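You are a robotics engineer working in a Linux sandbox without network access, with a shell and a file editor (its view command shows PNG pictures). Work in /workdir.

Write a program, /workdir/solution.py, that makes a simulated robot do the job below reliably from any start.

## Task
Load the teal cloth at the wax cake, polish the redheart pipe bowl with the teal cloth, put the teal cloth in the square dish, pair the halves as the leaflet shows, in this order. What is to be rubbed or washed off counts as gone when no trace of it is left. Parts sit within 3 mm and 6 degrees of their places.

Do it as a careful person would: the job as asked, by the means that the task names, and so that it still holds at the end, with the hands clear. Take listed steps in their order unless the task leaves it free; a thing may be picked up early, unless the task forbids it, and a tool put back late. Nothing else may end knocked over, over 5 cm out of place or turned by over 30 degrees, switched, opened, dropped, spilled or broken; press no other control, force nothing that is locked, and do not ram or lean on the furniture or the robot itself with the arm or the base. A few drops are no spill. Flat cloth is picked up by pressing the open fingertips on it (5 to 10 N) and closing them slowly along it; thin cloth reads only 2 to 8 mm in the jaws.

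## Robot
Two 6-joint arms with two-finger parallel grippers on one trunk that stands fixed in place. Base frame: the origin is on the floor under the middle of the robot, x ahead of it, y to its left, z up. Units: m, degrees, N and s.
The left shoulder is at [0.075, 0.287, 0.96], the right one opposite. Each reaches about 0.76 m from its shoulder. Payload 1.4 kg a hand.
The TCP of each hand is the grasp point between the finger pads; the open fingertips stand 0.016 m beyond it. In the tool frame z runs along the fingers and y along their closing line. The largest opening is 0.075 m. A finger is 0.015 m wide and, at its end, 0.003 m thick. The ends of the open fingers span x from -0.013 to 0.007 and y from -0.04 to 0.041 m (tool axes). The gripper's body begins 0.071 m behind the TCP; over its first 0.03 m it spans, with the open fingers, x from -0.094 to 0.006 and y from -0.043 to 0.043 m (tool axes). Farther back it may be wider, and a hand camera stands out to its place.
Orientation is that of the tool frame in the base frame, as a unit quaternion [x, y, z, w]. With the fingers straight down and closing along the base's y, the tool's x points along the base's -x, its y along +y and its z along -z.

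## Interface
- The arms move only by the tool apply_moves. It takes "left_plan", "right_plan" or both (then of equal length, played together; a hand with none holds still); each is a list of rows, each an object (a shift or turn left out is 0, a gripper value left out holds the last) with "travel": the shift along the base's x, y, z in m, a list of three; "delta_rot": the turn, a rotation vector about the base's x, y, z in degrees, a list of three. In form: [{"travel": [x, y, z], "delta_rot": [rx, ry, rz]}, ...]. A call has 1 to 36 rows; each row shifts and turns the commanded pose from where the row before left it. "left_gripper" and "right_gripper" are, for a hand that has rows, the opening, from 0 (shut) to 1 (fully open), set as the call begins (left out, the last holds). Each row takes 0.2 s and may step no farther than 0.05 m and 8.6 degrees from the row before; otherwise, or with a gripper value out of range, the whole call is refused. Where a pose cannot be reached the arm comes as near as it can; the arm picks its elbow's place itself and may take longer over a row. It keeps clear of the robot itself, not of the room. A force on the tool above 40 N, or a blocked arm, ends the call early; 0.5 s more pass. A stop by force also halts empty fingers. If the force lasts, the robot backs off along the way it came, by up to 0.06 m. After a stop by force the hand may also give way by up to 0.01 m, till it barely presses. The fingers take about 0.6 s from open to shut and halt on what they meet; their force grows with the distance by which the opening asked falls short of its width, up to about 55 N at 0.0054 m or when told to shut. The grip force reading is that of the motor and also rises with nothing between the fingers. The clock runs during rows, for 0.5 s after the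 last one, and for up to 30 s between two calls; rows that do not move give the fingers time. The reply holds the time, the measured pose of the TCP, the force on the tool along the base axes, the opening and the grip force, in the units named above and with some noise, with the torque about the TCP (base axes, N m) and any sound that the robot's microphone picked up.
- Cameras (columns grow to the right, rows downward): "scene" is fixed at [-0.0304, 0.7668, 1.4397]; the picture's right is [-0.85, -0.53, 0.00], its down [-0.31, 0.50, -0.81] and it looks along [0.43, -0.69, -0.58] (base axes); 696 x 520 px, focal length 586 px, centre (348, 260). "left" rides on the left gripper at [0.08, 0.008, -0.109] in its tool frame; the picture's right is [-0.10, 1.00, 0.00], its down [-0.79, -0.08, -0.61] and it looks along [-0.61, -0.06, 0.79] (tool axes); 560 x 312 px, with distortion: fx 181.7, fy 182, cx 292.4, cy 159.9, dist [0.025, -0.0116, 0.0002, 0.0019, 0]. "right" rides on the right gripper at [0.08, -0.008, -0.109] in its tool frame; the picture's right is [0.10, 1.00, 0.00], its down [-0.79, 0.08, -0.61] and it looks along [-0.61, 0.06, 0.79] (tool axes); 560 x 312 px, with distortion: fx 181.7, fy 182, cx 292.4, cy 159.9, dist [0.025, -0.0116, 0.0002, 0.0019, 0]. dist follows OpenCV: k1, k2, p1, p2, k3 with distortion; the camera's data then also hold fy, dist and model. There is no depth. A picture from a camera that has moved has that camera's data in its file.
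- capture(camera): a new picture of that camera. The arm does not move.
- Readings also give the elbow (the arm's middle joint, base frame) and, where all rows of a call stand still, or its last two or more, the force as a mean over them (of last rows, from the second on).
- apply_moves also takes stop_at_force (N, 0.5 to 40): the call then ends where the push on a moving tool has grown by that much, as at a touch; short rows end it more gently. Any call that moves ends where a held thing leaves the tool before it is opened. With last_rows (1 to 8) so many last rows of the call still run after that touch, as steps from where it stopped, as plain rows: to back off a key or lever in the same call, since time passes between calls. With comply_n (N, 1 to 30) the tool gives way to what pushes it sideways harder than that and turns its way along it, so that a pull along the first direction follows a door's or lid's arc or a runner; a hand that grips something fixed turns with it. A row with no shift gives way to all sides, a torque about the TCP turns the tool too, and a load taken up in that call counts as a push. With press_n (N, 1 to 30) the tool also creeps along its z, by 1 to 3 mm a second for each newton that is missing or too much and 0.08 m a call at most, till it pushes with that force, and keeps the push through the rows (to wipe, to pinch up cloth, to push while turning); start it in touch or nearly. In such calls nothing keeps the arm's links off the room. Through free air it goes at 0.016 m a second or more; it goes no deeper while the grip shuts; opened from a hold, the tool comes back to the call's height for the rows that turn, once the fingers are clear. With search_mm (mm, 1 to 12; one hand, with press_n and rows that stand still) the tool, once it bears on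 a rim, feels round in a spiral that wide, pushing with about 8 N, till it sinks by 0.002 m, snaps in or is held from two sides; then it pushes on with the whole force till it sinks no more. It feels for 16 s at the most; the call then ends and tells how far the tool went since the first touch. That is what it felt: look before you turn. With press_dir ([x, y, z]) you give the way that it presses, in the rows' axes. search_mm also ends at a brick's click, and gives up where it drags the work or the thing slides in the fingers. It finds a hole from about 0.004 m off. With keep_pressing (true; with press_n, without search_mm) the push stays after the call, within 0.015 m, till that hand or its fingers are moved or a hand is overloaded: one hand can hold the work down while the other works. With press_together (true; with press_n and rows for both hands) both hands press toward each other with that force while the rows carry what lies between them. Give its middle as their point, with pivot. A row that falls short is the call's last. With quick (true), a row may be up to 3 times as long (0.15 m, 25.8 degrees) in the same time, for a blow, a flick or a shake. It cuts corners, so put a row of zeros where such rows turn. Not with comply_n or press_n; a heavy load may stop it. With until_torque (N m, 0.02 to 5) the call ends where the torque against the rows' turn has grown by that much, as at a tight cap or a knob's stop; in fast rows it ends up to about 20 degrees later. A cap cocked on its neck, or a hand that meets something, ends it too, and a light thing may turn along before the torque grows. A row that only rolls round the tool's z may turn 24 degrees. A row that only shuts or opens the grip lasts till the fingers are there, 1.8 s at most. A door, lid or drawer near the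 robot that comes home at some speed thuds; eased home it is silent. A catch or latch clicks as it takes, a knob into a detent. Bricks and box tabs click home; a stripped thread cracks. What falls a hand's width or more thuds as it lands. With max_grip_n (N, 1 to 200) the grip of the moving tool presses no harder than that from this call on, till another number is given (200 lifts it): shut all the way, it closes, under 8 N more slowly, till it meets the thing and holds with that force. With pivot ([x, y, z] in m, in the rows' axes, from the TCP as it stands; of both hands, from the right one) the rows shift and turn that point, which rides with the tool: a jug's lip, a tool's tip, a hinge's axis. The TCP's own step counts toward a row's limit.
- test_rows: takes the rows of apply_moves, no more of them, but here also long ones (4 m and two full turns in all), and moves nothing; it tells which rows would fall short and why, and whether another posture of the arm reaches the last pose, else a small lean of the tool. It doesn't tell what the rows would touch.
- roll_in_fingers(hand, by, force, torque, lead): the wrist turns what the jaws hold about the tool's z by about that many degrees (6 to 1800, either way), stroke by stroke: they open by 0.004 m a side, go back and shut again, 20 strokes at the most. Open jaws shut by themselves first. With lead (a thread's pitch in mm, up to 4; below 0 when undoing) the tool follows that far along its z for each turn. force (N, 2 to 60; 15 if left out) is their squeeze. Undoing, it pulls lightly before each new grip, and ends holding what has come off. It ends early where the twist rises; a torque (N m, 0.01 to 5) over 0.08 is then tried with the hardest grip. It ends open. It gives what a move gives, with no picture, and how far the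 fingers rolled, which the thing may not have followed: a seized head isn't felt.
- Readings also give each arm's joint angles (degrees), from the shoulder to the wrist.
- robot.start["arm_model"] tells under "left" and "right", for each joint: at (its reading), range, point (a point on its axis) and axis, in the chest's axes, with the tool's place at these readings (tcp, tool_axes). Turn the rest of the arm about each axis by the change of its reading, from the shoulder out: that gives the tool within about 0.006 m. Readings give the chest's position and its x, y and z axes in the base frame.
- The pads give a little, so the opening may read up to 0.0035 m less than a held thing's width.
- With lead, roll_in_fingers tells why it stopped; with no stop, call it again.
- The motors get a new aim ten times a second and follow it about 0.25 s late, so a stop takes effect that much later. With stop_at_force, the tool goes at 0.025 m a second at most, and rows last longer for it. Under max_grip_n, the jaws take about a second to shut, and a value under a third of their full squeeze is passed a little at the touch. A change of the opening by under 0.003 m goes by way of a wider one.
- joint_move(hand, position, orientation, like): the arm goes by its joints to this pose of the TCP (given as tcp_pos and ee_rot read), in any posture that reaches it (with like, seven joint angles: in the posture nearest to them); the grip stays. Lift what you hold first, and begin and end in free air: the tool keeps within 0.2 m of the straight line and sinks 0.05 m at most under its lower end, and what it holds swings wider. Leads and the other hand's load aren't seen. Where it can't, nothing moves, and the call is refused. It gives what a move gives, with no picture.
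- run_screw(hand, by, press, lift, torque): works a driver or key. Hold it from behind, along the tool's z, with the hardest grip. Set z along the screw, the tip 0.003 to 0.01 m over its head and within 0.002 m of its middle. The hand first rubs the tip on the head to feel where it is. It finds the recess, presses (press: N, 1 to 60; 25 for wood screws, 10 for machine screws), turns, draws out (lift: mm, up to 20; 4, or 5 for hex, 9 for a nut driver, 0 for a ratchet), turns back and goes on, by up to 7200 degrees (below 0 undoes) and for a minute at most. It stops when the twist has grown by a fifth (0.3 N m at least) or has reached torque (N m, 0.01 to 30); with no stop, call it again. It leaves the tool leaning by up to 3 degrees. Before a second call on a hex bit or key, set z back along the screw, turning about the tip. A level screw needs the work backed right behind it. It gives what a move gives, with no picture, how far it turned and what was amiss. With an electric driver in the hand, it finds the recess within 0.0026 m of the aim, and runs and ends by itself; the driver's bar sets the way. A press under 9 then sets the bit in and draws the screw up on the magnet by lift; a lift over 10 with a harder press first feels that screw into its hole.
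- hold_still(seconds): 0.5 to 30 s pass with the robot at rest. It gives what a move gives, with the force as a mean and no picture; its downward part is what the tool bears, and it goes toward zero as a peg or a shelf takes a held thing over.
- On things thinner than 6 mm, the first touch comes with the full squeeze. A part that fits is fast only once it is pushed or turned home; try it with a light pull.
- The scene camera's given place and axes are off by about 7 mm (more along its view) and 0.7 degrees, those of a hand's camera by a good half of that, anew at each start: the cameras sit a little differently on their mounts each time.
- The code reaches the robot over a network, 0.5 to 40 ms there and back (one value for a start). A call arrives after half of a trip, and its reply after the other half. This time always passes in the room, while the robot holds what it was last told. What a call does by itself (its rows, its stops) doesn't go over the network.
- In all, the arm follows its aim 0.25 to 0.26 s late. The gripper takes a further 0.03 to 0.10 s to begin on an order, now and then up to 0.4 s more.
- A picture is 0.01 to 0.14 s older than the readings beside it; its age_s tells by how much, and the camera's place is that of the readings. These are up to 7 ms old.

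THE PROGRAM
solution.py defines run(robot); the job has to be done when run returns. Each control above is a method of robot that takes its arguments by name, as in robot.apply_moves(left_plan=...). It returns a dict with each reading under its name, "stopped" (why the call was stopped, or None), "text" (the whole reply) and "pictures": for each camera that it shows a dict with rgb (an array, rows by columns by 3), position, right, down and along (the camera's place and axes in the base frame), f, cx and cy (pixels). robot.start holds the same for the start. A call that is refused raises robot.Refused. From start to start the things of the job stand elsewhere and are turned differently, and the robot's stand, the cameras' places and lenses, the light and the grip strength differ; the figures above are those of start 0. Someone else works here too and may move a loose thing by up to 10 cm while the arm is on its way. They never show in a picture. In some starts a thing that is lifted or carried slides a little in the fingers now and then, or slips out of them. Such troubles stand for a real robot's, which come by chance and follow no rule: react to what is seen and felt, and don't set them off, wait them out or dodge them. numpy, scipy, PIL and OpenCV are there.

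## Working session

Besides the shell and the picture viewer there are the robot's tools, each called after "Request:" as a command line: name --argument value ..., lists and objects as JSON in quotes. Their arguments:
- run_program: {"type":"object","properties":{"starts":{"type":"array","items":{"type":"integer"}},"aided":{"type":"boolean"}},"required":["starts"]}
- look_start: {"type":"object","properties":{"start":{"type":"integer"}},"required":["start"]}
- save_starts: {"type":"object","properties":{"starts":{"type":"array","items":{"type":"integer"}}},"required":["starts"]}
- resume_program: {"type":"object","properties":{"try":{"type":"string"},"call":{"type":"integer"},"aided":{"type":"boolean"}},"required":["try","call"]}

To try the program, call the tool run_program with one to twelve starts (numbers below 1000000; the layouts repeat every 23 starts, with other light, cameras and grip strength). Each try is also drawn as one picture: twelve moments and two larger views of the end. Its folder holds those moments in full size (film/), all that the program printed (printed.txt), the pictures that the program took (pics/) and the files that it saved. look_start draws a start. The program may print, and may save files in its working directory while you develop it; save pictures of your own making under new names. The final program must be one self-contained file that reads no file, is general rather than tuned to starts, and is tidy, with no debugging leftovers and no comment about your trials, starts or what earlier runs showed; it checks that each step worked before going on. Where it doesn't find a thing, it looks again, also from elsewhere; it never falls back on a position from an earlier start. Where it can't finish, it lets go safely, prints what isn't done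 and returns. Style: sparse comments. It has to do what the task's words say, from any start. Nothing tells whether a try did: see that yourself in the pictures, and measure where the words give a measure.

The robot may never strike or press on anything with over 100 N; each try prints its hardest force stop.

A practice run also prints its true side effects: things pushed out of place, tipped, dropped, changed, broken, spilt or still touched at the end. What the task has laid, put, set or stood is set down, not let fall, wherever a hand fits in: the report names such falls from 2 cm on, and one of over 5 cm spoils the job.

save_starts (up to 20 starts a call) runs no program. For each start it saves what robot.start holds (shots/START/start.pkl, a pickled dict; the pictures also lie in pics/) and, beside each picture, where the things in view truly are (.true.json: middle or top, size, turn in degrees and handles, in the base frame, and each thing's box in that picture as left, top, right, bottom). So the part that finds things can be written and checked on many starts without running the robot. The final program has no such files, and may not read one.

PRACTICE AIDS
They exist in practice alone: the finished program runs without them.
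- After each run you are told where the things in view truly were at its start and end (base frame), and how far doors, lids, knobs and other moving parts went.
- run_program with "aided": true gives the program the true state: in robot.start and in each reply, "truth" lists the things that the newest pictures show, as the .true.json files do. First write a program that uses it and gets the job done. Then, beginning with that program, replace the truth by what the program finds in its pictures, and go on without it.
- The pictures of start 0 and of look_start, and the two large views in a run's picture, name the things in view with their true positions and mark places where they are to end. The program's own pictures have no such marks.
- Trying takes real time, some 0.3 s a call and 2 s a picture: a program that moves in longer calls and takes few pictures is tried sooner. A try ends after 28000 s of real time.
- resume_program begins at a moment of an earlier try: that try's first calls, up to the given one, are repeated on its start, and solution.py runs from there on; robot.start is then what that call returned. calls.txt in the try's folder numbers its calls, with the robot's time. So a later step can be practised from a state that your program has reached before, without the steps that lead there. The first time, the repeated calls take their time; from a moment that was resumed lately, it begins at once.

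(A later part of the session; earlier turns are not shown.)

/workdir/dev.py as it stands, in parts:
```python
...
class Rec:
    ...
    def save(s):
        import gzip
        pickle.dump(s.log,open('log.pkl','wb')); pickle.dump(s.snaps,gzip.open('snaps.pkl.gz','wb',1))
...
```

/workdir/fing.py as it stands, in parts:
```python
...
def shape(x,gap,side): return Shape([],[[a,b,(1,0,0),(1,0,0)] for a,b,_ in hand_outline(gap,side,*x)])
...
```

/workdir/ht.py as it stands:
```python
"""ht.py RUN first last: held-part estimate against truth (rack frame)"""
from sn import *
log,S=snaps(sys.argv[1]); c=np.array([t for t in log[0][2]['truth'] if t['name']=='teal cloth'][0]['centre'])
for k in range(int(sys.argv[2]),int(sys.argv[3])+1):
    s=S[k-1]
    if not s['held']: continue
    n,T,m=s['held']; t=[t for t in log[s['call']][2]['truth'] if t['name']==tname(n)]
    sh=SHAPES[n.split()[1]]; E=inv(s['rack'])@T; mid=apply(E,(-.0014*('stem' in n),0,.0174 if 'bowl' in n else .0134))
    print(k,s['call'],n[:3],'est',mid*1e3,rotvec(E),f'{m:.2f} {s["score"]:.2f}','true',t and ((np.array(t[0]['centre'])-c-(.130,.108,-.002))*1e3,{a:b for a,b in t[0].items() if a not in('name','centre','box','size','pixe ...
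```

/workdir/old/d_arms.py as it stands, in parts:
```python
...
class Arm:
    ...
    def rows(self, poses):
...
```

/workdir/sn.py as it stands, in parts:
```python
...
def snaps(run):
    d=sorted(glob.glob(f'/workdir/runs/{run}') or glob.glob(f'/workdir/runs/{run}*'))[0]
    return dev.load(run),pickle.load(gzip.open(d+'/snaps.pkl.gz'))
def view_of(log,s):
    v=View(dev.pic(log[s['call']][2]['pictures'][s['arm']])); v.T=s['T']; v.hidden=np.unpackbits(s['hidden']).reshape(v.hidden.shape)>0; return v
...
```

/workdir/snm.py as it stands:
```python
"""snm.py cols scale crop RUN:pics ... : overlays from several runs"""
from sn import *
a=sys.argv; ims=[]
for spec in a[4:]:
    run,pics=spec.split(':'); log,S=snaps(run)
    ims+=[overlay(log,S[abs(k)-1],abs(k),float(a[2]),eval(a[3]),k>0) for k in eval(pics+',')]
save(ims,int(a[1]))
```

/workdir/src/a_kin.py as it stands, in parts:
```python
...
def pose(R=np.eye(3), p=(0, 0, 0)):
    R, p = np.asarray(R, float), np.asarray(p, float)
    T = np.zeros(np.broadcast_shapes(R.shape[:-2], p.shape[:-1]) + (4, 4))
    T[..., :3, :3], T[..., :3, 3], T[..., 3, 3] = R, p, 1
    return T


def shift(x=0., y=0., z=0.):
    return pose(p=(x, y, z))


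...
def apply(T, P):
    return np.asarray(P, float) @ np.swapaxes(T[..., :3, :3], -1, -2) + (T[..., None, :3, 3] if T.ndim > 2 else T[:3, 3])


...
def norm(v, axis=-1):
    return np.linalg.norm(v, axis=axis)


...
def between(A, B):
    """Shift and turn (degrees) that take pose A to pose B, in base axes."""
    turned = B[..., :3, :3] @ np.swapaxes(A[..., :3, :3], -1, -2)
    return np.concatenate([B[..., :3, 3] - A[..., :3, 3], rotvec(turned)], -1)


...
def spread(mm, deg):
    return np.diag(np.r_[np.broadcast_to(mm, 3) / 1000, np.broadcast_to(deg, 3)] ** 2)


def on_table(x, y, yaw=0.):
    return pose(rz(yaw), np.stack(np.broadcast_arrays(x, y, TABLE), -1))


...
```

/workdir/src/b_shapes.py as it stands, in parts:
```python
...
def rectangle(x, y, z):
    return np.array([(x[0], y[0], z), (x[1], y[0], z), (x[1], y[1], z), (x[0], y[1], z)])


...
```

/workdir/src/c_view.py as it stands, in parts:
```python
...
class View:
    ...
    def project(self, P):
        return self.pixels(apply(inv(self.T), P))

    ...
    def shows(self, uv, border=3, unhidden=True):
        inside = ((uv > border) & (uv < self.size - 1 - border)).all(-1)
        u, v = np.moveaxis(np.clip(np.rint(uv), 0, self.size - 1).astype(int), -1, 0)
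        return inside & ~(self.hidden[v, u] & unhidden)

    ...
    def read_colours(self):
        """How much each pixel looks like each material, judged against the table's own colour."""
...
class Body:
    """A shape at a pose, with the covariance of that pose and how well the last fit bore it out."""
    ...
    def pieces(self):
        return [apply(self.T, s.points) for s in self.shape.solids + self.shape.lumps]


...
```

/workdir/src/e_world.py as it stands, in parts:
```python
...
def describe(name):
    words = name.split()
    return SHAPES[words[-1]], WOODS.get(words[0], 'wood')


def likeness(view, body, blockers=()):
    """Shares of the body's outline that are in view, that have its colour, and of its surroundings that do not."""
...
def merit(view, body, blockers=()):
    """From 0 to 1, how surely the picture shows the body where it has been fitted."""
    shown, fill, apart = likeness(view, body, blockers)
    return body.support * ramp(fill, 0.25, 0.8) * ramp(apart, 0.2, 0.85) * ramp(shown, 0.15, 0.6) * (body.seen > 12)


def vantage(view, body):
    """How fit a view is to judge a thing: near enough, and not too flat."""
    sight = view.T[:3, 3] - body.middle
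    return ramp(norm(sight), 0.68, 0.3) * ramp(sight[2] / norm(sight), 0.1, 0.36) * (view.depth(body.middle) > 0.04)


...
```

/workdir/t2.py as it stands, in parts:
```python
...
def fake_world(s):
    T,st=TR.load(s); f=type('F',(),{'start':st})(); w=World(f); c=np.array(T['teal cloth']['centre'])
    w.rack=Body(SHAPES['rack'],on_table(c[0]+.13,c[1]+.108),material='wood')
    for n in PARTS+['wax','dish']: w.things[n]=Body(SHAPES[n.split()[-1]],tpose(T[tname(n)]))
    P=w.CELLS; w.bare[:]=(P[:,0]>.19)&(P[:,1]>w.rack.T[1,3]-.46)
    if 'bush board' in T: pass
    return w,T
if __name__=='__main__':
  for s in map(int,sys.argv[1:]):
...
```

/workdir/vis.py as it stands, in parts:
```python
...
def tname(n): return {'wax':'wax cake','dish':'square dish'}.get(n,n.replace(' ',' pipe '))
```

```bash
cd /workdir && python ht.py 017_start1 18 32 | cut -c1-170; echo; python ht.py 017_start9 18 24 | cut -c1-170;  python ht.py 017_start9 96 122 | cut -c1-170; python snm.py 4 2.2 "(200,110,390,290)" 017_start1:19,20,21,23,24,25,26,31
```

```text
19 47 red est [ -13.78 -121.75   60.19] [-0.72  6.9   0.25] 0.71 0.77 true (array([ -12., -123.,   59.]), {'yaw': 2.0, 'tilt': 7, 'foot_top_z': [0.778, 0.819]})
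20 49 red est [  -4.03 -123.51   42.19] [-0.09  5.97  0.19] 0.90 0.75 true (array([  -2., -125.,   41.]), {'yaw': 2.0, 'tilt': 5, 'foot_top_z': [0.761, 0.8]})
21 52 red est [  -5.51 -124.42   38.29] [0.23 9.38 0.37] 0.89 0.73 true (array([  -1., -125.,   37.]), {'yaw': 2.0, 'tilt': 6, 'foot_top_z': [0.757, 0.797]})
22 55 red est [  -8.3  -123.11   34.39] [-0.72  9.64  0.08] 0.73 0.71 true (array([  -2., -124.,   33.]), {'yaw': 1.0, 'tilt': 4, 'foot_top_z': [0.754, 0.792]})
23 58 red est [  -5.53 -124.11   34.22] [-0.67  7.95 -0.31] 0.87 0.72 true (array([   0., -125.,   33.]), {'yaw': 1.0, 'tilt': 2, 'foot_top_z': [0.754, 0.792]})
24 61 red est [  -4.02 -123.38   36.18] [-1.24  5.29 -0.32] 0.87 0.71 true (array([   0., -125.,   35.]), {'yaw': 1.0, 'tilt': 2, 'foot_top_z': [0.757, 0.794]})
25 63 red est [  -5.1  -123.37   34.88] [-0.82  0.41  0.08] 0.86 0.72 true (array([   0., -124.,   28.]), {'yaw': 0.0, 'tilt': 2, 'foot_top_z': [0.75, 0.787]})
26 65 red est [ -10.1  -123.22   36.68] [-0.22  7.58  0.32] 0.92 0.75 true (array([   0., -124.,   29.]), {'yaw': 0.0, 'tilt': 4, 'foot_top_z': [0.75, 0.788]})
27 68 red est [ -10.09 -123.19   36.64] [-0.17  7.64  0.3 ] 0.91 0.74 true (array([   0., -124.,   29.]), {'yaw': 0.0, 'tilt': 4, 'foot_top_z': [0.75, 0.788]})
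28 71 red est [  -9.93 -123.26   36.49] [-0.33  7.69  0.48] 0.91 0.74 true (array([   0., -124.,   29.]), {'yaw': 0.0, 'tilt': 4, 'foot_top_z': [0.75, 0.788]})
29 74 red est [ -10.   -123.16   36.53] [-0.32  7.78  0.39] 0.91 0.74 true (array([   0., -124.,   29.]), {'yaw': 0.0, 'tilt': 4, 'foot_top_z': [0.75, 0.788]})
30 77 red est [ -10.06 -123.2    36.45] [-0.3   7.81  0.37] 0.91 0.73 true (array([   0., -124.,   29.]), {'yaw': 0.0, 'tilt': 4, 'foot_top_z': [0.75, 0.788]})
31 79 red est [  -9.9 -123.2   36.3] [-0.14  7.91  0.4 ] 0.91 0.74 true (array([   0., -124.,   29.]), {'yaw': 0.0, 'tilt': 3, 'foot_top_z': [0.75, 0.788]})
32 81 red est [ -10.27 -123.3    36.38] [0.12 7.53 0.22] 0.91 0.73 true (array([   0., -124.,   29.]), {'yaw': 0.0, 'tilt': 3, 'foot_top_z': [0.75, 0.788]})

19 45 red est [ -12.48 -120.46   62.63] [-0.13  6.35  0.18] 0.83 0.84 true (array([ -10., -121.,   61.]), {'yaw': 0.0, 'tilt': 6, 'foot_top_z': [0.781, 0.821]})
20 47 red est [  -4.77 -124.19   40.49] [0.1  6.24 0.18] 0.91 0.83 true (array([  -2., -125.,   39.]), {'yaw': 0.0, 'tilt': 6, 'foot_top_z': [0.759, 0.799]})
21 49 red est [  -2.82 -123.58   32.39] [ 1.12  6.46 -0.21] 0.83 0.78 true (array([  -0., -124.,   31.]), {'yaw': 0.0, 'tilt': 6, 'foot_top_z': [0.751, 0.791]})
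22 51 red est [  -7.58 -123.49   30.42] [-0.51  3.53  0.9 ] 0.75 0.74 true (array([  -0., -124.,   28.]), {'yaw': 0.0, 'tilt': 0, 'foot_top_z': [0.75, 0.785]})
23 53 red est [  -7.7  -123.85   36.19] [ 0.14  6.59 -0.14] 0.71 0.80 true (array([  -0., -124.,   33.]), {'yaw': -1.0, 'tilt': 3, 'foot_top_z': [0.754, 0.792]})
24 56 red est [  -8.03 -124.01   36.71] [ 0.02  6.65 -0.03] 0.72 0.79 true (array([  -0., -125.,   33.]), {'yaw': 0.0, 'tilt': 3, 'foot_top_z': [0.754, 0.792]})
97 248 box est [ -6.57 122.84  76.87] [-0.   15.23  0.43] 0.62 0.86 true (array([-11., 123.,  70.]), {'yaw': 1.0, 'tilt': 1, 'foot_top_z': [0.798, 0.821]})
98 250 box est [  0.07 122.55  59.3 ] [ 0.2  15.49 -0.1 ] 0.77 0.84 true (array([ -4., 122.,  52.]), {'yaw': 0.0, 'tilt': 1, 'foot_top_z': [0.781, 0.804]})
99 253 box est [ -3.07 120.5   57.67] [ 0.03 12.23  0.29] 0.77 0.84 true (array([ -5., 121.,  48.]), {'yaw': 0.0, 'tilt': 1, 'foot_top_z': [0.776, 0.799]})
100 256 box est [  6.43 122.83  62.71] [-0.62 13.04 -0.14] 0.70 0.82 true (array([  4., 123.,  52.]), {'yaw': 0.0, 'tilt': 1, 'foot_top_z': [0.781, 0.804]})
101 259 box est [  4.88 123.01  62.95] [-0.52 13.45 -0.02] 0.71 0.82 true (array([  3., 123.,  53.]), {'yaw': 0.0, 'tilt': 2, 'foot_top_z': [0.781, 0.804]})
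102 262 box est [  4.78 122.79  62.93] [-0.48 13.45 -0.07] 0.68 0.82 true (array([  3., 123.,  53.]), {'yaw': 0.0, 'tilt': 2, 'foot_top_z': [0.781, 0.804]})
103 264 box est [  4.56 122.49  62.92] [-0.65 13.59  0.24] 0.73 0.83 true (array([  2., 123.,  53.]), {'yaw': 0.0, 'tilt': 2, 'foot_top_z': [0.781, 0.804]})
104 266 box est [  2.13 122.48  64.62] [-0.54 20.11 -1.13] 0.91 0.86 true (array([  3., 122.,  53.]), {'yaw': 0.0, 'tilt': 3, 'foot_top_z': [0.781, 0.805]})
105 268 box est [ -2.33 122.55  58.11] [ 0.04 15.9  -0.06] 0.81 0.83 true (array([ -0., 122.,  47.]), {'yaw': 1.0, 'tilt': 2, 'foot_top_z': [0.775, 0.798]})
106 271 box est [ -1.62 123.63  55.67] [ 0.16 15.42 -0.12] 0.57 0.83 true (array([ -0., 123.,  44.]), {'yaw': 1.0, 'tilt': 2, 'foot_top_z': [0.773, 0.796]})
107 273 box est [ -1.63 123.61  55.34] [-0.35 15.58  0.13] 0.56 0.84 true (array([ -0., 123.,  44.]), {'yaw': 1.0, 'tilt': 2, 'foot_top_z': [0.772, 0.796]})
108 275 box est [  0.85 123.9   54.45] [ 0.38 15.58  0.56] 0.64 0.83 true (array([ -0., 124.,  44.]), {'yaw': 1.0, 'tilt': 1, 'foot_top_z': [0.772, 0.795]})
114 295 hol est [-6.18  1.44 74.28] [-0.33 15.44 -0.04] 0.83 0.85 true (array([-5.,  1., 65.]), {'yaw': -1.0, 'tilt': 2, 'foot_top_z': [0.793, 0.816]})
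115 297 hol est [ 1.57  0.7  61.58] [ 0.03 15.27  0.29] 0.90 0.83 true (array([ 3.,  0., 52.]), {'yaw': -1.0, 'tilt': 1, 'foot_top_z': [0.78, 0.804]})
116 300 hol est [ 3.82  1.89 61.22] [ 0.34 14.6  -0.11] 0.90 0.84 true (array([ 5.,  1., 52.]), {'yaw': -1.0, 'tilt': 2, 'foot_top_z': [0.78, 0.803]})
117 303 hol est [ 3.63  1.83 61.29] [ 0.12 14.77  0.02] 0.89 0.84 true (array([ 5.,  1., 52.]), {'yaw': -1.0, 'tilt': 2, 'foot_top_z': [0.78, 0.803]})
118 306 hol est [ 3.43  2.17 61.24] [ 0.2  14.8  -0.12] 0.90 0.84 true (array([ 5.,  1., 52.]), {'yaw': -1.0, 'tilt': 2, 'foot_top_z': [0.78, 0.803]})
119 309 hol est [ 3.6   2.23 61.22] [ 0.23 14.88 -0.03] 0.90 0.84 true (array([ 5.,  1., 52.]), {'yaw': -1.0, 'tilt': 1, 'foot_top_z': [0.78, 0.803]})
120 311 hol est [ 3.69  2.32 61.22] [ 0.51 15.08 -0.39] 0.91 0.84 true (array([ 5.,  1., 52.]), {'yaw': -1.0, 'tilt': 1, 'foot_top_z': [0.78, 0.803]})
121 313 hol est [ 9.04  4.05 60.69] [ 0.85 14.08  0.58] 0.89 0.83 true (array([11.,  3., 51.]), {'yaw': 0.0, 'tilt': 2, 'foot_top_z': [0.779, 0.803]})
122 315 hol est [ 1.45  2.48 61.22] [ 0.51 14.93 -0.2 ] 0.90 0.84 true (array([ 3.,  2., 52.]), {'yaw': -1.0, 'tilt': 1, 'foot_top_z': [0.78, 0.803]})
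```

View /workdir/v/a.jpg

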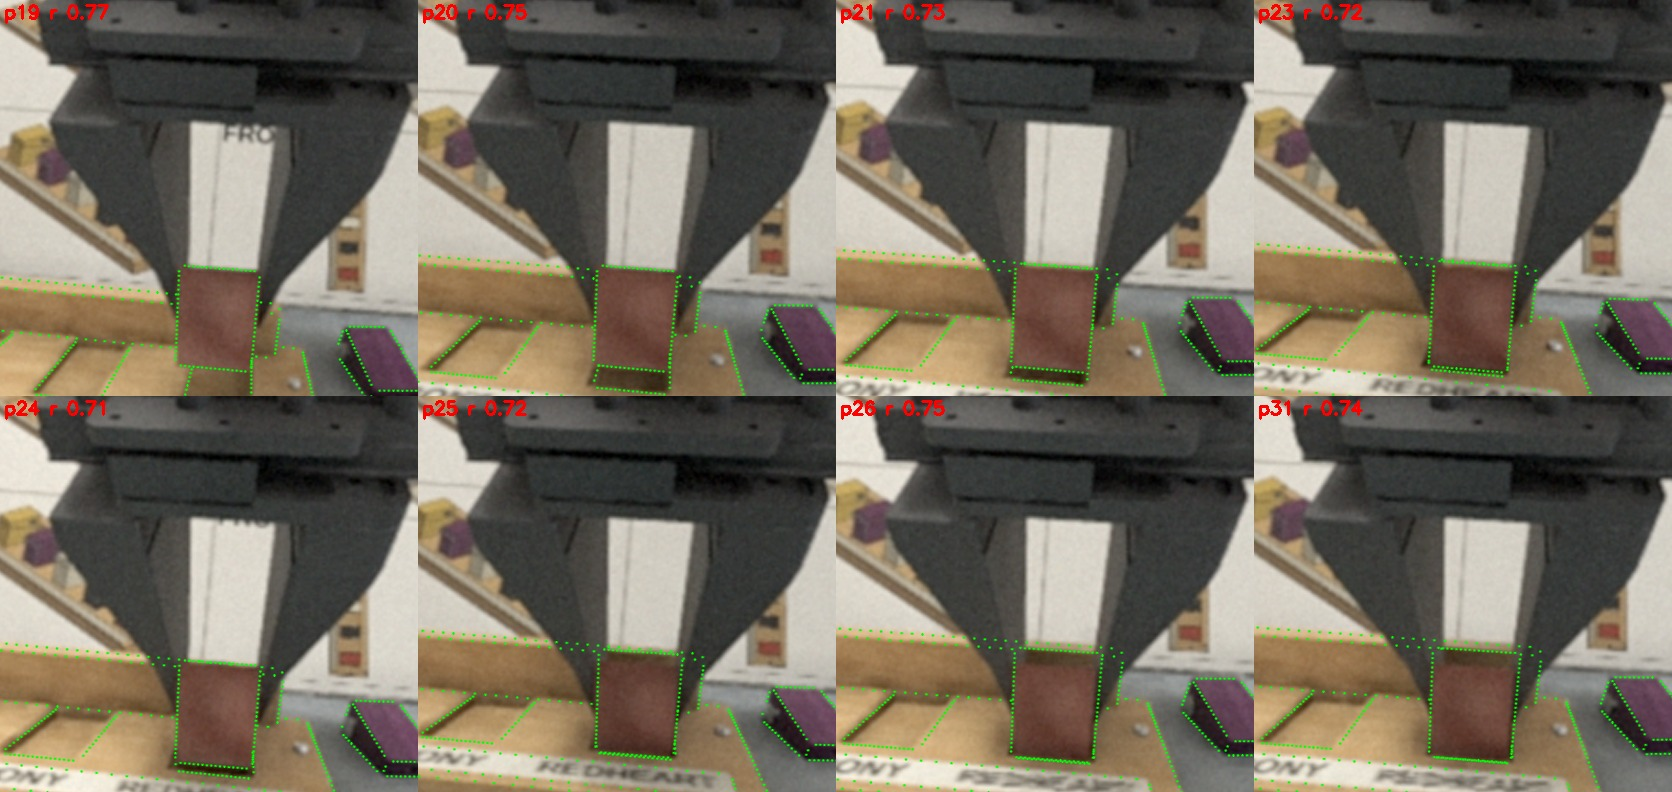

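```bash
cd /workdir && cat > slips.py <<'E'
"""slips.py RUN...: true centre of the held part in the tool frame, per hold"""
from sn import *
for run in sys.argv[1:]:
    log,S=snaps(run); c=np.array([t for t in log[0][2]['truth'] if t['name']=='teal cloth'][0]['centre']); row=[]; last=None
    def flush():
        if row: print(run[4:],last[:3]+last.split()[1][0],' '.join(row))
    for k,s in enumerate(S,1):
        n=s['held'] and s['held'][0]
        if n!=last: flush(); row=[]; first=None
        last=n
        if not n: continue
        t=[t for t in log[s['call']][2]['truth'] if t['name']==tname(n)]
        if not t or 'centre' not in t[0]: continue
        p=apply(s['rack'],np.array(t[0]['centre'])-c-(.130,.108,-.002+.002)+(0,0,.0)); p=apply(inv(s['tool']),p)*1e3
        if first is None: first=p; row.append(f'p{k}')
        d=p-first; row.append(f'{d[0]:.0f},{d[2]:.0f}')
    flush()
E
python slips.py 017_start1 017_start4 017_start7 017_start9 017_start13 | cut -c1-160
```

```text
start1 redb p19 0,0 -0,0 -1,1 -1,1 -0,0 -0,1 -0,0 -1,0 -1,0 -1,-0 -1,-0 -1,-0 -1,-0 -1,-0 -1,-0 -1,-0 -1,-1 -1,-0 -1,-1 -1,-0 -1,-0 -1,-0 -1,-1 -0,-1 -0,-1 -1,-
start1 boxb p55 0,0 0,0 1,-0 0,0 1,-1 -1,-0 1,-0
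start1 holb p67 0,0 -2,1 -1,1 -2,1 -1,0
start1 holb p77 0,0 -0,-0 -0,0 1,1 0,0 2,-1
start1 reds p88 0,0 -0,-0 -0,-0 0,-0 -0,-0 1,0
start1 boxs p99 0,0 -1,-1 -1,-2
start1 boxs p110 0,0 -0,0 0,0 -1,1 -0,0
start1 hols p120 0,0 -1,-2 -1,-2 -1,-4
start1 hols p129 0,0 -0,1 -1,0 0,-0 -0,1
start4 redb p19 0,0 -0,-1 -1,-0 -1,-1 -0,-3
start4 boxb p29 0,0 -1,0 -1,1 -1,1 0,-1
start4 reds p42 0,0 -0,0 -1,0 0,0 -0,0 -0,0 -0,-0
start4 boxs p54 0,0 -0,-1 0,-0
start4 boxs p62 0,0 0,-1 0,-1 1,-1
start4 hols p74 0,0 9,1 0,0 -0,1 0,1 0,-0 0,-0 -0,0 1,1 -1,0 -0,-1 -2,-1 -3,-2 -1,1 -1,1 -0,-0 -1,0 -1,-0 -1,1 -1,0 -1,0 -2,-1 -2,0 -2,1 -2,1 -1,0 -1,-1 -1,-0
start7 boxb p21 0,0 0,-0 0,-0
start7 boxb p29 0,0 -1,1 -1,0 -1,1 -1,1 -1,1 -1,1 -1,1 -1,1 -1,1 -1,1 -1,1 -1,1 -1,1 -1,1 -1,1 -2,1 -1,1 -1,1 -1,1 -1,1 -1,0 -1,1 -1,1 -2,1 -1,1 -1,1 -1,1 -2,1
start7 reds p66 0,0 -0,-0 -1,-1
start7 reds p74 0,0 -0,0 -1,0 -1,-0 -1,-0 -1,1 -1,-1
start7 boxs p86 0,0 -1,0 -0,0 -1,1 -1,1
start7 boxs p96 0,0 -0,1 -0,1 -1,1 -0,0
start7 hols p110 0,0 1,0 0,0 0,0
start9 redb p19 0,0 -0,0 -0,0 -0,-1 -0,-1 -0,0 -0,-0 -0,-0 -0,0 -0,-0 -0,-0 -0,-0 -0,-1 -0,-0 -1,-0 -1,-1 -0,-0 -0,-0 -0,0 -1,-0 -1,-0 -0,-1 1,-1
start9 boxb p47 0,0 -1,-1 -0,-1 0,-1 1,-2
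start9 holb p59 0,0 -0,-1 -1,-1
start9 holb p67 0,0 1,-0 1,-1 3,-0
start9 reds p76 0,0 -1,0 -0,0 -0,-1 0,-0 -1,1 -0,0 0,-0
start9 boxs p89 0,0 0,-1 1,-2
start9 boxs p97 0,0 -0,1 -0,0 1,1 -0,0 -0,0 0,0 -0,1 -1,0 0,1 0,0 0,0
start9 hols p114 0,0 0,0 0,-0 -0,0 -0,0 -0,0 -0,-0 -0,1 -0,0 0,-0 0,-0 0,-0 -0,0 -0,-0 -0,0 -0,-0 -0,0 -0,0 -0,0 -0,-0 0,1 -0,-0 0,1 0,0 0,0 0,0 0,0 0,0 -0,1
start13 redb p19 0,0 1,-1 0,-1 -0,-0 -0,-0
start13 redb p29 0,0 -0,-1 -1,-0 -0,-1 0,-0 0,-1 -0,-0 0,-3
start13 boxb p42 0,0 0,0 0,1 0,-0 -0,0 0,0 -0,-0 -0,1
start13 holb p55 0,0 -0,1 -0,1 -0,0 -1,-0
start13 reds p65 0,0 -0,0 0,0 0,0 0,-1 1,0 0,-0 -0,1 0,-0 0,1 1,0
start13 boxs p84 0,0 -0,-1 -0,-1 -0,-1 -0,-2
start13 boxs p94 0,0 -1,-1 -1,-1 -1,-1 -1,-1 -1,-1 -1,-1 -1,-1 -1,-1 -0,-1 -1,-1 -1,-2
start13 hols p111 0,0 -0,-0 -0,-0 0,-1 0,-0 -0,-0
```

```bash
cd /workdir && cat > top.py <<'E'
"""top.py STARTS: plan views of the true layouts"""
from t2 import *
def plan_view(w,T=None,label='',extra=()):
    im=np.full((560,760,3),235,np.uint8); px=lambda P: np.rint(np.stack([(0.55-P[...,1])*700,(0.9-P[...,0])*700],-1)).astype(np.int32)
    col={'wood':(60,170,220),'purple':(140,40,130),'pale':(255,255,255),'dark':(30,30,30),'red':(40,40,200)}
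    for side in (1,-1):
        for r in (.66,.72): cv2.circle(im,tuple(px(np.array([.06,.3*side])).tolist()),int(r*700),(190,190,190),1)
    for n,b in [('rack',w.rack)]+list(w.things.items()):
        for P in b.pieces():
            h=cv2.convexHull(px(P)); cv2.fillConvexPoly(im,h,col.get(WOODS.get(n.split()[0],'wood')) if n!='dish' else (220,220,220)); cv2.polylines(im,[h],True,(0,0,0))
        if n in PARTS: cv2.putText(im,n.split()[1][0],tuple((px(b.middle)+(14,-10)).tolist()),0,.45,(255,0,0),1)
    for n,t in (T or {}).items():
        if n not in [tname(k) for k in w.things] and 'size' in t and t['centre'][0]>.15:
            h=px(apply(on_table(*t['centre'][:2],t.get('yaw',0)),rectangle((-t['size'][0]/2,t['size'][0]/2),(-t['size'][1]/2,t['size'][1]/2),0))); cv2.polylines(im,[h],True,(0,140,0))
    for P in extra: cv2.polylines(im,[cv2.convexHull(px(P))],True,(0,0,255))
    cv2.putText(im,label,(5,25),0,.8,(0,0,255),2); return im
if __name__=='__main__':
    ims=[]
    for s in map(int,sys.argv[1:]):
        w,T=fake_world(s); ims.append(plan_view(w,T,str(s))[:430])
    save(ims,2)
E
python top.py 11 12 19 22 18 2; (python t2.py 0 1 2 3 4 5 6 7 8 9 10 11 > /tmp/a.txt & python t2.py 12 13 14 15 16 17 18 19 20 21 22 > /tmp/b.txt; wait); cat /tmp/a.txt /tmp/b.txt
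```

```text
0 5s 
1 9s holB[27] lE27 l+51
2 5s holB[26] l+54n l+45 | purS[23] r+27n l+52
3 7s 
4 5s 
5 5s purS[27] r+42 l+42
6 7s holB[25] lE48 r+51
7 5s 
8 8s holB[25] lE54 l+45
9 5s 
10 9s 
11 4s boxB NONE
12 12s purS NONE
13 4s 
14 7s holB[25] lE54 l+45
15 6s eboS[25] r+45n
16 5s 
17 6s purS[24] r+42n l+38
18 6s holB[28] lE27 l+45 | purS[26] r+33 l+38
19 7s holB[41] l-58n l+27 | purS[25] l+48n
20 5s 
21 14s purS[23] r+38n l+48
22 4s boxB[42] l-48 l+20 | holB[14] l+54n | eboB[24] l+38
```

View /workdir/v/a.jpg

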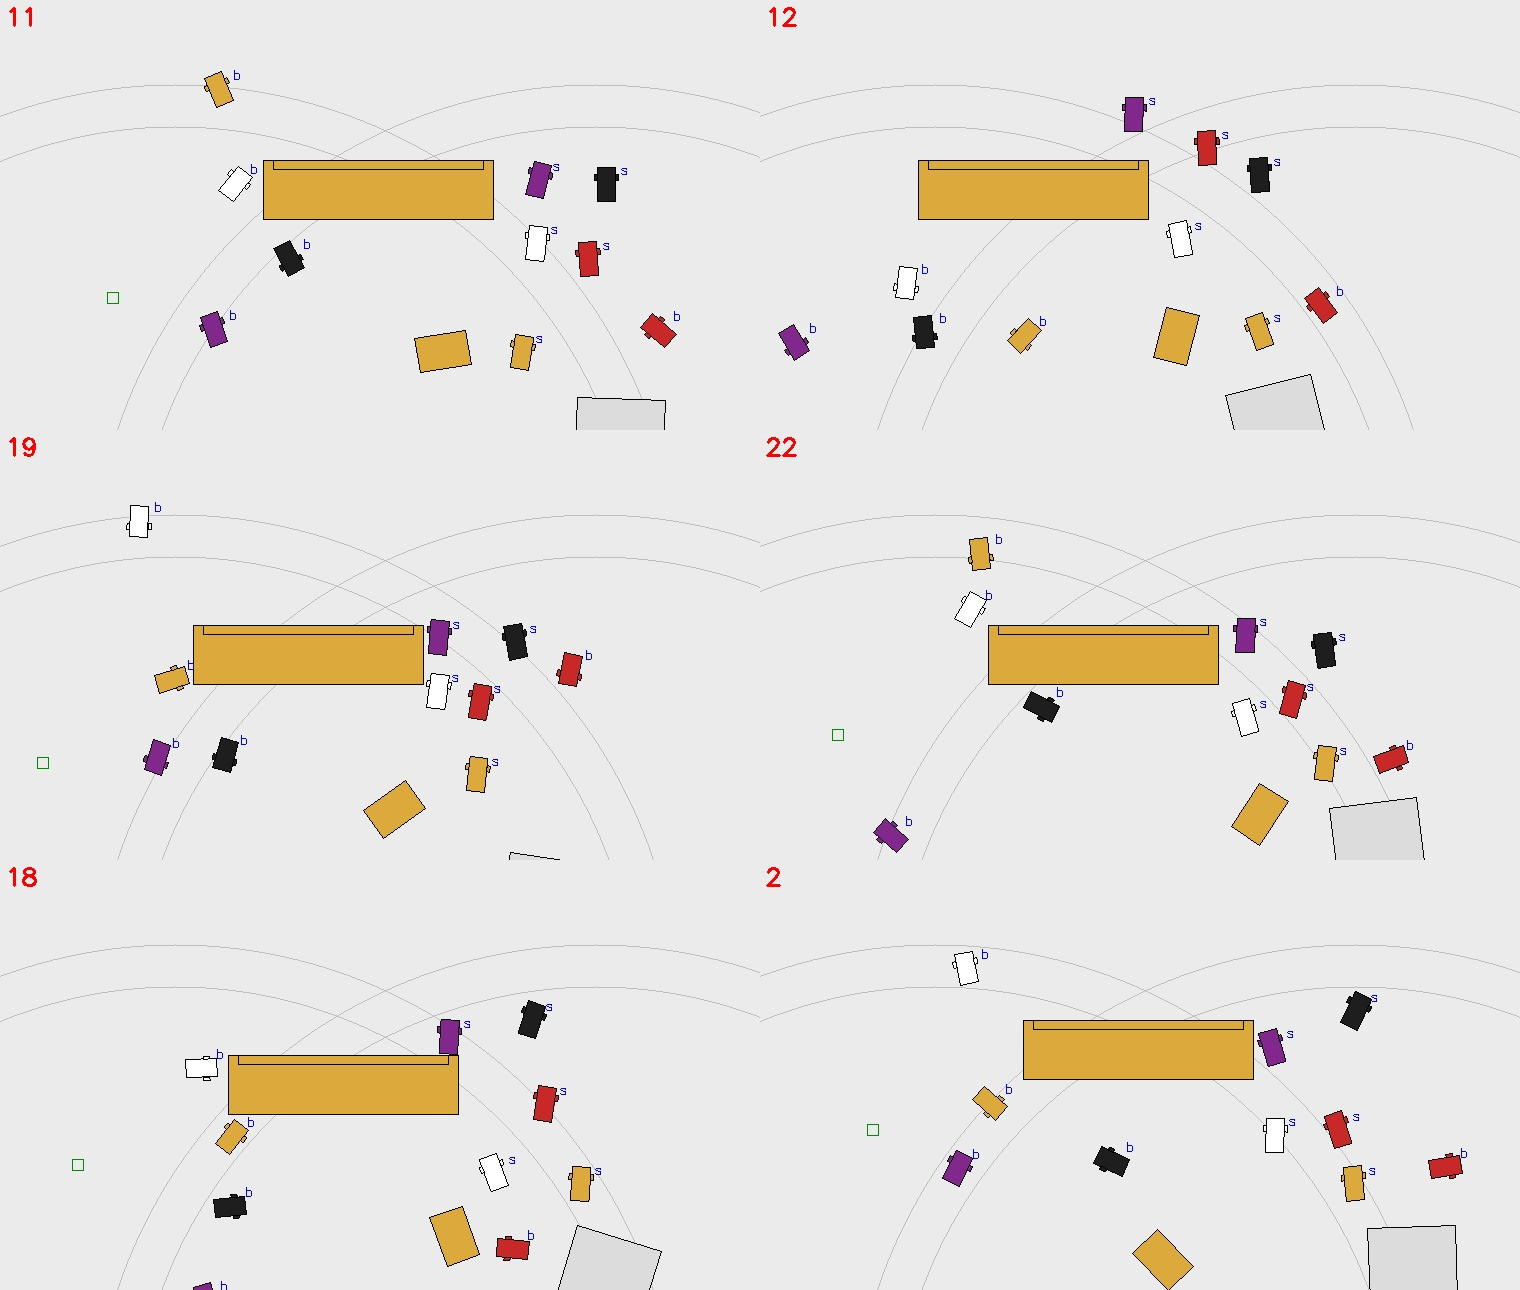

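```bash
cd /workdir && cat > mer.py <<'E'
"""mer.py RUN...: support / fill / apart of parts fitted from their true pose and from a wrong one"""
from sn import *
rng=np.random.default_rng(0); rows=[]
def true_pose(t,s,c,n):
    p=np.array(t['centre'])-c-(.130,.108,0); 
    if t['centre'][2]>.7605 or abs(p[0])<.02 and abs(p[1])<.14:
        T=s['rack']@POCKETS[n.split()[0]]@(SEAT if 'stem' in n else np.eye(4))
        return (T,'rack') if norm((apply(inv(s['rack']),T[:3,3])-p)[:2])<.004 else (None,None)
    return s['rack']@pose(rz(t['yaw']),(p[0],p[1],0))@shift(.0014*('stem' in n)),'table'
if __name__=='__main__':
  for run in sys.argv[1:]:
    log,S=snaps(run); c=np.array([t for t in log[0][2]['truth'] if t['name']=='teal cloth'][0]['centre'])
    for k,s in enumerate(S,1):
        if s['held'] or s['score']<.4: continue
        v=view_of(log,s); v.read_colours(); tr={t['name']:t for t in log[s['call']][2]['truth'] if 'centre' in t}
        B={'rack':Body(SHAPES['rack'],s['rack'],material='wood')}
        for n,(T,*_) in s['things'].items(): B[n]=Body(SHAPES[n.split()[-1]],T,material=describe(n)[1] if n not in('dish','cloth') else None)
        for n in PARTS:
            if tname(n) not in tr: continue
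            T,where=true_pose(tr[tname(n)],s,c,n)
            if T is None: continue
            if where=='table' and n in B and norm(B[n].T[:3,3]-T[:3,3])<.012: T=B[n].T
            bl=[b for m,b in B.items() if m!=n]
            for neg in (0,1):
                T1=T if not neg else shift(*rz(rng.uniform(0,360))[:,0]*rng.uniform(.008,.04))@T
                b=Body(describe(n)[0],T1,FLAT*16 if where=='table' else spread(1.5,2),describe(n)[1])
                if vantage(v,b)<.5 or not v.shows(v.project(b.middle)): continue
                fit(v,[b],None,bl,(4,2.5,1.8)); sh,fi,ap=likeness(v,b,bl)[:3]
                if sh>.5 and (not neg or norm(b.middle-apply(T,b.shape.middle))>.004): rows.append((run,k,n,where,neg,b.support,b.seen,sh,fi,ap,merit(v,b,bl),*between(T,b.T)))
  pickle.dump(rows,open('/tmp/mer.pkl','wb'))
  for where in('table','rack'):
    for wood in WOODS:
        for neg in (0,1):
            R=np.array([r[5:11] for r in rows if r[3]==where and r[2].startswith(wood) and r[4]==neg])
            if len(R): print(where,wood[:4],'neg' if neg else 'pos',len(R),*[f"{l} {np.round(np.percentile(R[:,i],[50,90,99] if neg else [1,10,50]),2)}" for l,i in(('sup',0),('fill',3),('apart',4),('merit',5))])
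E
time python mer.py 017_start1 017_start4 017_start7 017_start9 017_start13
```

```text
table boxw pos 134 sup [0.74 0.81 0.92] fill [0.85 0.92 0.96] apart [0.97 1.   1.  ] merit [0.74 0.81 0.92]
table boxw neg 116 sup [0.25 0.44 0.61] fill [0.43 0.77 0.88] apart [0.72 0.86 1.  ] merit [0.05 0.3  0.47]
table purp pos 113 sup [0.79 0.85 0.92] fill [0.63 0.81 0.86] apart [0.98 1.   1.  ] merit [0.57 0.85 0.91]
table purp neg 107 sup [0.3  0.47 0.76] fill [0.35 0.67 0.77] apart [0.75 0.92 1.  ] merit [0.04 0.27 0.51]
table holl pos 140 sup [0.56 0.76 0.87] fill [0.38 0.73 0.9 ] apart [0.85 0.92 0.99] merit [0.14 0.68 0.86]
table holl neg 129 sup [0.27 0.49 0.68] fill [0.42 0.73 0.9 ] apart [0.73 0.87 0.98] merit [0.05 0.31 0.51]
table ebon pos 134 sup [0.68 0.83 0.91] fill [0.6  0.68 0.83] apart [0.83 0.98 1.  ] merit [0.52 0.69 0.87]
table ebon neg 124 sup [0.27 0.46 0.62] fill [0.41 0.68 0.8 ] apart [0.77 0.91 0.98] merit [0.07 0.29 0.47]
table redh pos 90 sup [0.75 0.84 0.94] fill [0.83 0.88 0.94] apart [0.97 1.   1.  ] merit [0.75 0.84 0.93]
table redh neg 88 sup [0.24 0.49 0.59] fill [0.42 0.77 0.87] apart [0.73 0.9  1.  ] merit [0.04 0.36 0.59]
rack boxw pos 38 sup [0.43 0.6  0.83] fill [0.95 0.96 0.99] apart [1. 1. 1.] merit [0.43 0.6  0.83]
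rack boxw neg 32 sup [0.34 0.52 0.64] fill [0.94 1.   1.  ] apart [1. 1. 1.] merit [0.3  0.52 0.56]
rack holl pos 13 sup [0.63 0.7  0.88] fill [0.68 0.7  0.93] apart [0.7  0.75 1.  ] merit [0.51 0.58 0.83]
rack holl neg 14 sup [0.36 0.44 0.52] fill [0.4  0.6  0.67] apart [0.7  0.77 0.79] merit [0.05 0.2  0.23]
rack redh pos 39 sup [0.63 0.73 0.84] fill [0.79 0.86 0.92] apart [0.93 0.98 1.  ] merit [0.63 0.7  0.82]
rack redh neg 38 sup [0.39 0.61 0.69] fill [0.45 0.79 0.9 ] apart [0.8  0.89 0.99] merit [0.08 0.4  0.59]
real	0m24.393s
user	0m24.232s
sys	0m0.304s
```

```bash
cd /workdir && grep -B7 "not square\|did not get round" runs/017_*/trace.txt | cut -d: -f2- | sed 's/.*trace.txt-//' | cut -c1-140; grep "red\|rubbed\|scrub\|cloth\|pinch" runs/017_start0/trace.txt | cut -c1-130 | head -60
```

```text
256 p98 t354 in hand [-2.6 0.1 -1.6 0.2 -0.3 -0.0]
261 p100 t365 down [-0.1 -2.1 2.3 -0.3 -0.0 -0.2] 2.20 0.86
263 p101 t366 down [1.3 -2.0 -0.2 -0.2 -0.4 -0.2] -0.44 0.89
266 p102 t370 LEG boxwood stem left True 10.00 tilt 45.00 gap 52.00 [644.5 200.2] 0.26
272 p104 t385 reach 0.03 True 0.66 [-1.3 -0.2 0.8 0.0 0.6 0.5]
274 p105 t389 reach 0.00 False 0.66 [-2.1 2.0 -0.8 0.5 0.3 -0.1]
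278 p105 t395 shut 33.60
278 p105 t395 TROUBLE the grip on the boxwood stem is not square
--
156 p63 t293 over [-2.0 0.0 1.5 0.4 0.7 -0.5] 0.89
158 p64 t296 down [-4.2 0.8 2.4 0.2 0.9 -0.5] 2.04 [-6.2 0.2 4.8]
160 p65 t299 slid [-4.0 0.5 2.4 -0.1 1.4 0.0] 1.80 [-17.5 2.8 3.8]
163 p66 t304 DONE boxwood stem [-2.0 0.6 2.8 -0.2 0.0 0.2] 0.90 TRUE [0.0, 124.0, 43.0] 0.0 0
163 p66 t304 LEG holly stem right True 12.44 tilt 52.00 gap 52.00 [588.6 48.9] -0.43
168 p68 t316 reach 0.03 True 0.87 [-2.8 -2.3 -2.0 -0.4 0.7 1.5]
173 p69 t323 reach 0.00 True 0.89 [2.1 1.0 1.1 0.4 -1.3 -0.4]
177 p69 t328 TROUBLE the fingers did not get round the holly stem
33 p14 t57 LEG redheart bowl right True 10.00 tilt 4.00 gap 52.00 [350.0 80.0] -75.00
68 p25 t116 pinch 4.50 tilt 7.00 [0.0 0.2 9.9] [-1.8 -1.0 0.1 -0.2 0.3 -0.6]
76 p27 t133 scrub [22.7 3.0 3.4] 1.50 0.00 [-6.2 -0.4 7.2] 4.10
77 p27 t135 scrub [-25.1 2.2 4.1] 1.50 -0.21 [2.9 -0.3 -0.4] 4.10
78 p27 t136 scrub [17.3 1.5 3.1] 1.14 -0.37 [-4.8 1.4 8.1] 4.10
79 p27 t138 scrub [-22.8 0.3 4.0] 0.84 -0.47 [1.0 -1.7 0.0] 4.10
80 p27 t142 scrub [19.1 -2.5 2.6] 1.49 -0.49 [-8.9 -0.2 7.8] 4.10
81 p27 t146 scrub [-19.9 -1.1 4.2] 0.48 -0.32 [-4.7 -3.5 0.6] 4.10
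100 p32 t175 red 0 [43.3 47.5 50.8 54.5 58.8]
106 p33 t190 scrub [12.0 7.8 2.6] 1.50 0.00 [6.7 5.0 -0.1] 4.10
107 p33 t192 scrub [-5.7 2.2 2.5] 1.50 -0.55 [-4.9 -10.2 7.5] 4.10
108 p33 t193 scrub [10.2 1.5 2.5] 1.24 -0.71 [6.5 5.8 1.5] 4.10
109 p33 t195 scrub [-6.6 -0.8 2.4] 2.06 -0.81 [-3.3 -9.5 6.6] 4.10
110 p33 t199 scrub [8.3 -4.7 2.5] 1.22 -0.75 [6.9 6.0 1.4] 4.10
111 p33 t202 scrub [-7.2 -2.8 1.6] 2.50 -0.42 [-5.6 -12.4 7.8] 4.10
112 p33 t206 scrub [10.5 -1.9 2.5] 1.43 -0.23 [7.1 5.6 1.1] 4.10
113 p33 t208 rubbed 206.96
114 p34 t208 red 1 [53.2 57.2 61.5 65.2 70.6]
116 p34 t213 scrub [12.6 4.4 2.4] 1.50 0.00 [6.5 6.6 0.9] 4.10
117 p34 t215 scrub [-6.9 -0.0 2.1] 1.50 -0.30 [-5.9 -10.6 6.7] 4.10
118 p34 t217 scrub [10.6 1.8 2.2] 1.16 -0.30 [6.3 4.5 1.6] 4.10
119 p34 t218 scrub [-7.2 -0.3 2.2] 1.91 -0.43 [-5.7 -10.2 7.1] 4.10
120 p34 t222 scrub [10.1 -1.1 2.4] 1.08 -0.40 [6.5 5.5 0.8] 4.10
121 p34 t226 scrub [-7.9 -3.2 1.4] 2.27 -0.32 [-6.5 -9.9 7.2] 4.10
122 p34 t230 scrub [9.5 2.5 2.3] 1.07 -0.10 [5.5 5.3 0.3] 4.10
123 p34 t232 rubbed 225.75
124 p35 t232 red 2 [90.5 97.2 101.0 104.3 108.9]
126 p35 t236 scrub [18.9 5.9 -0.3] 1.50 0.00 [5.0 3.3 -1.0] 4.10
127 p35 t238 scrub [13.7 6.8 -0.4] 1.50 -0.42 [-3.7 -13.8 7.8] 4.70
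128 p35 t240 scrub [14.8 5.0 -0.4] 0.35 -0.89 [8.2 5.4 -0.4] 4.10
129 p35 t242 scrub [12.2 4.1 -0.5] 4.58 -1.24 [-2.4 -17.0 6.5] 4.70
130 p35 t246 scrub [13.6 -2.8 -0.6] 0.00 -1.53 [7.8 4.5 0.5] 4.10
131 p35 t250 scrub [-16.8 -5.6 3.8] 7.46 -1.33 [-5.7 -14.6 6.6] 4.30
132 p35 t254 scrub [5.5 -6.4 2.0] 0.00 -0.94 [6.4 6.3 0.9] 4.10
133 p35 t256 rubbed 190.06
136 p36 t263 red [88.7 97.0 100.6 103.8 108.4]
148 p39 t287 cloth in dish [4.9 -17.1 3.0]
```

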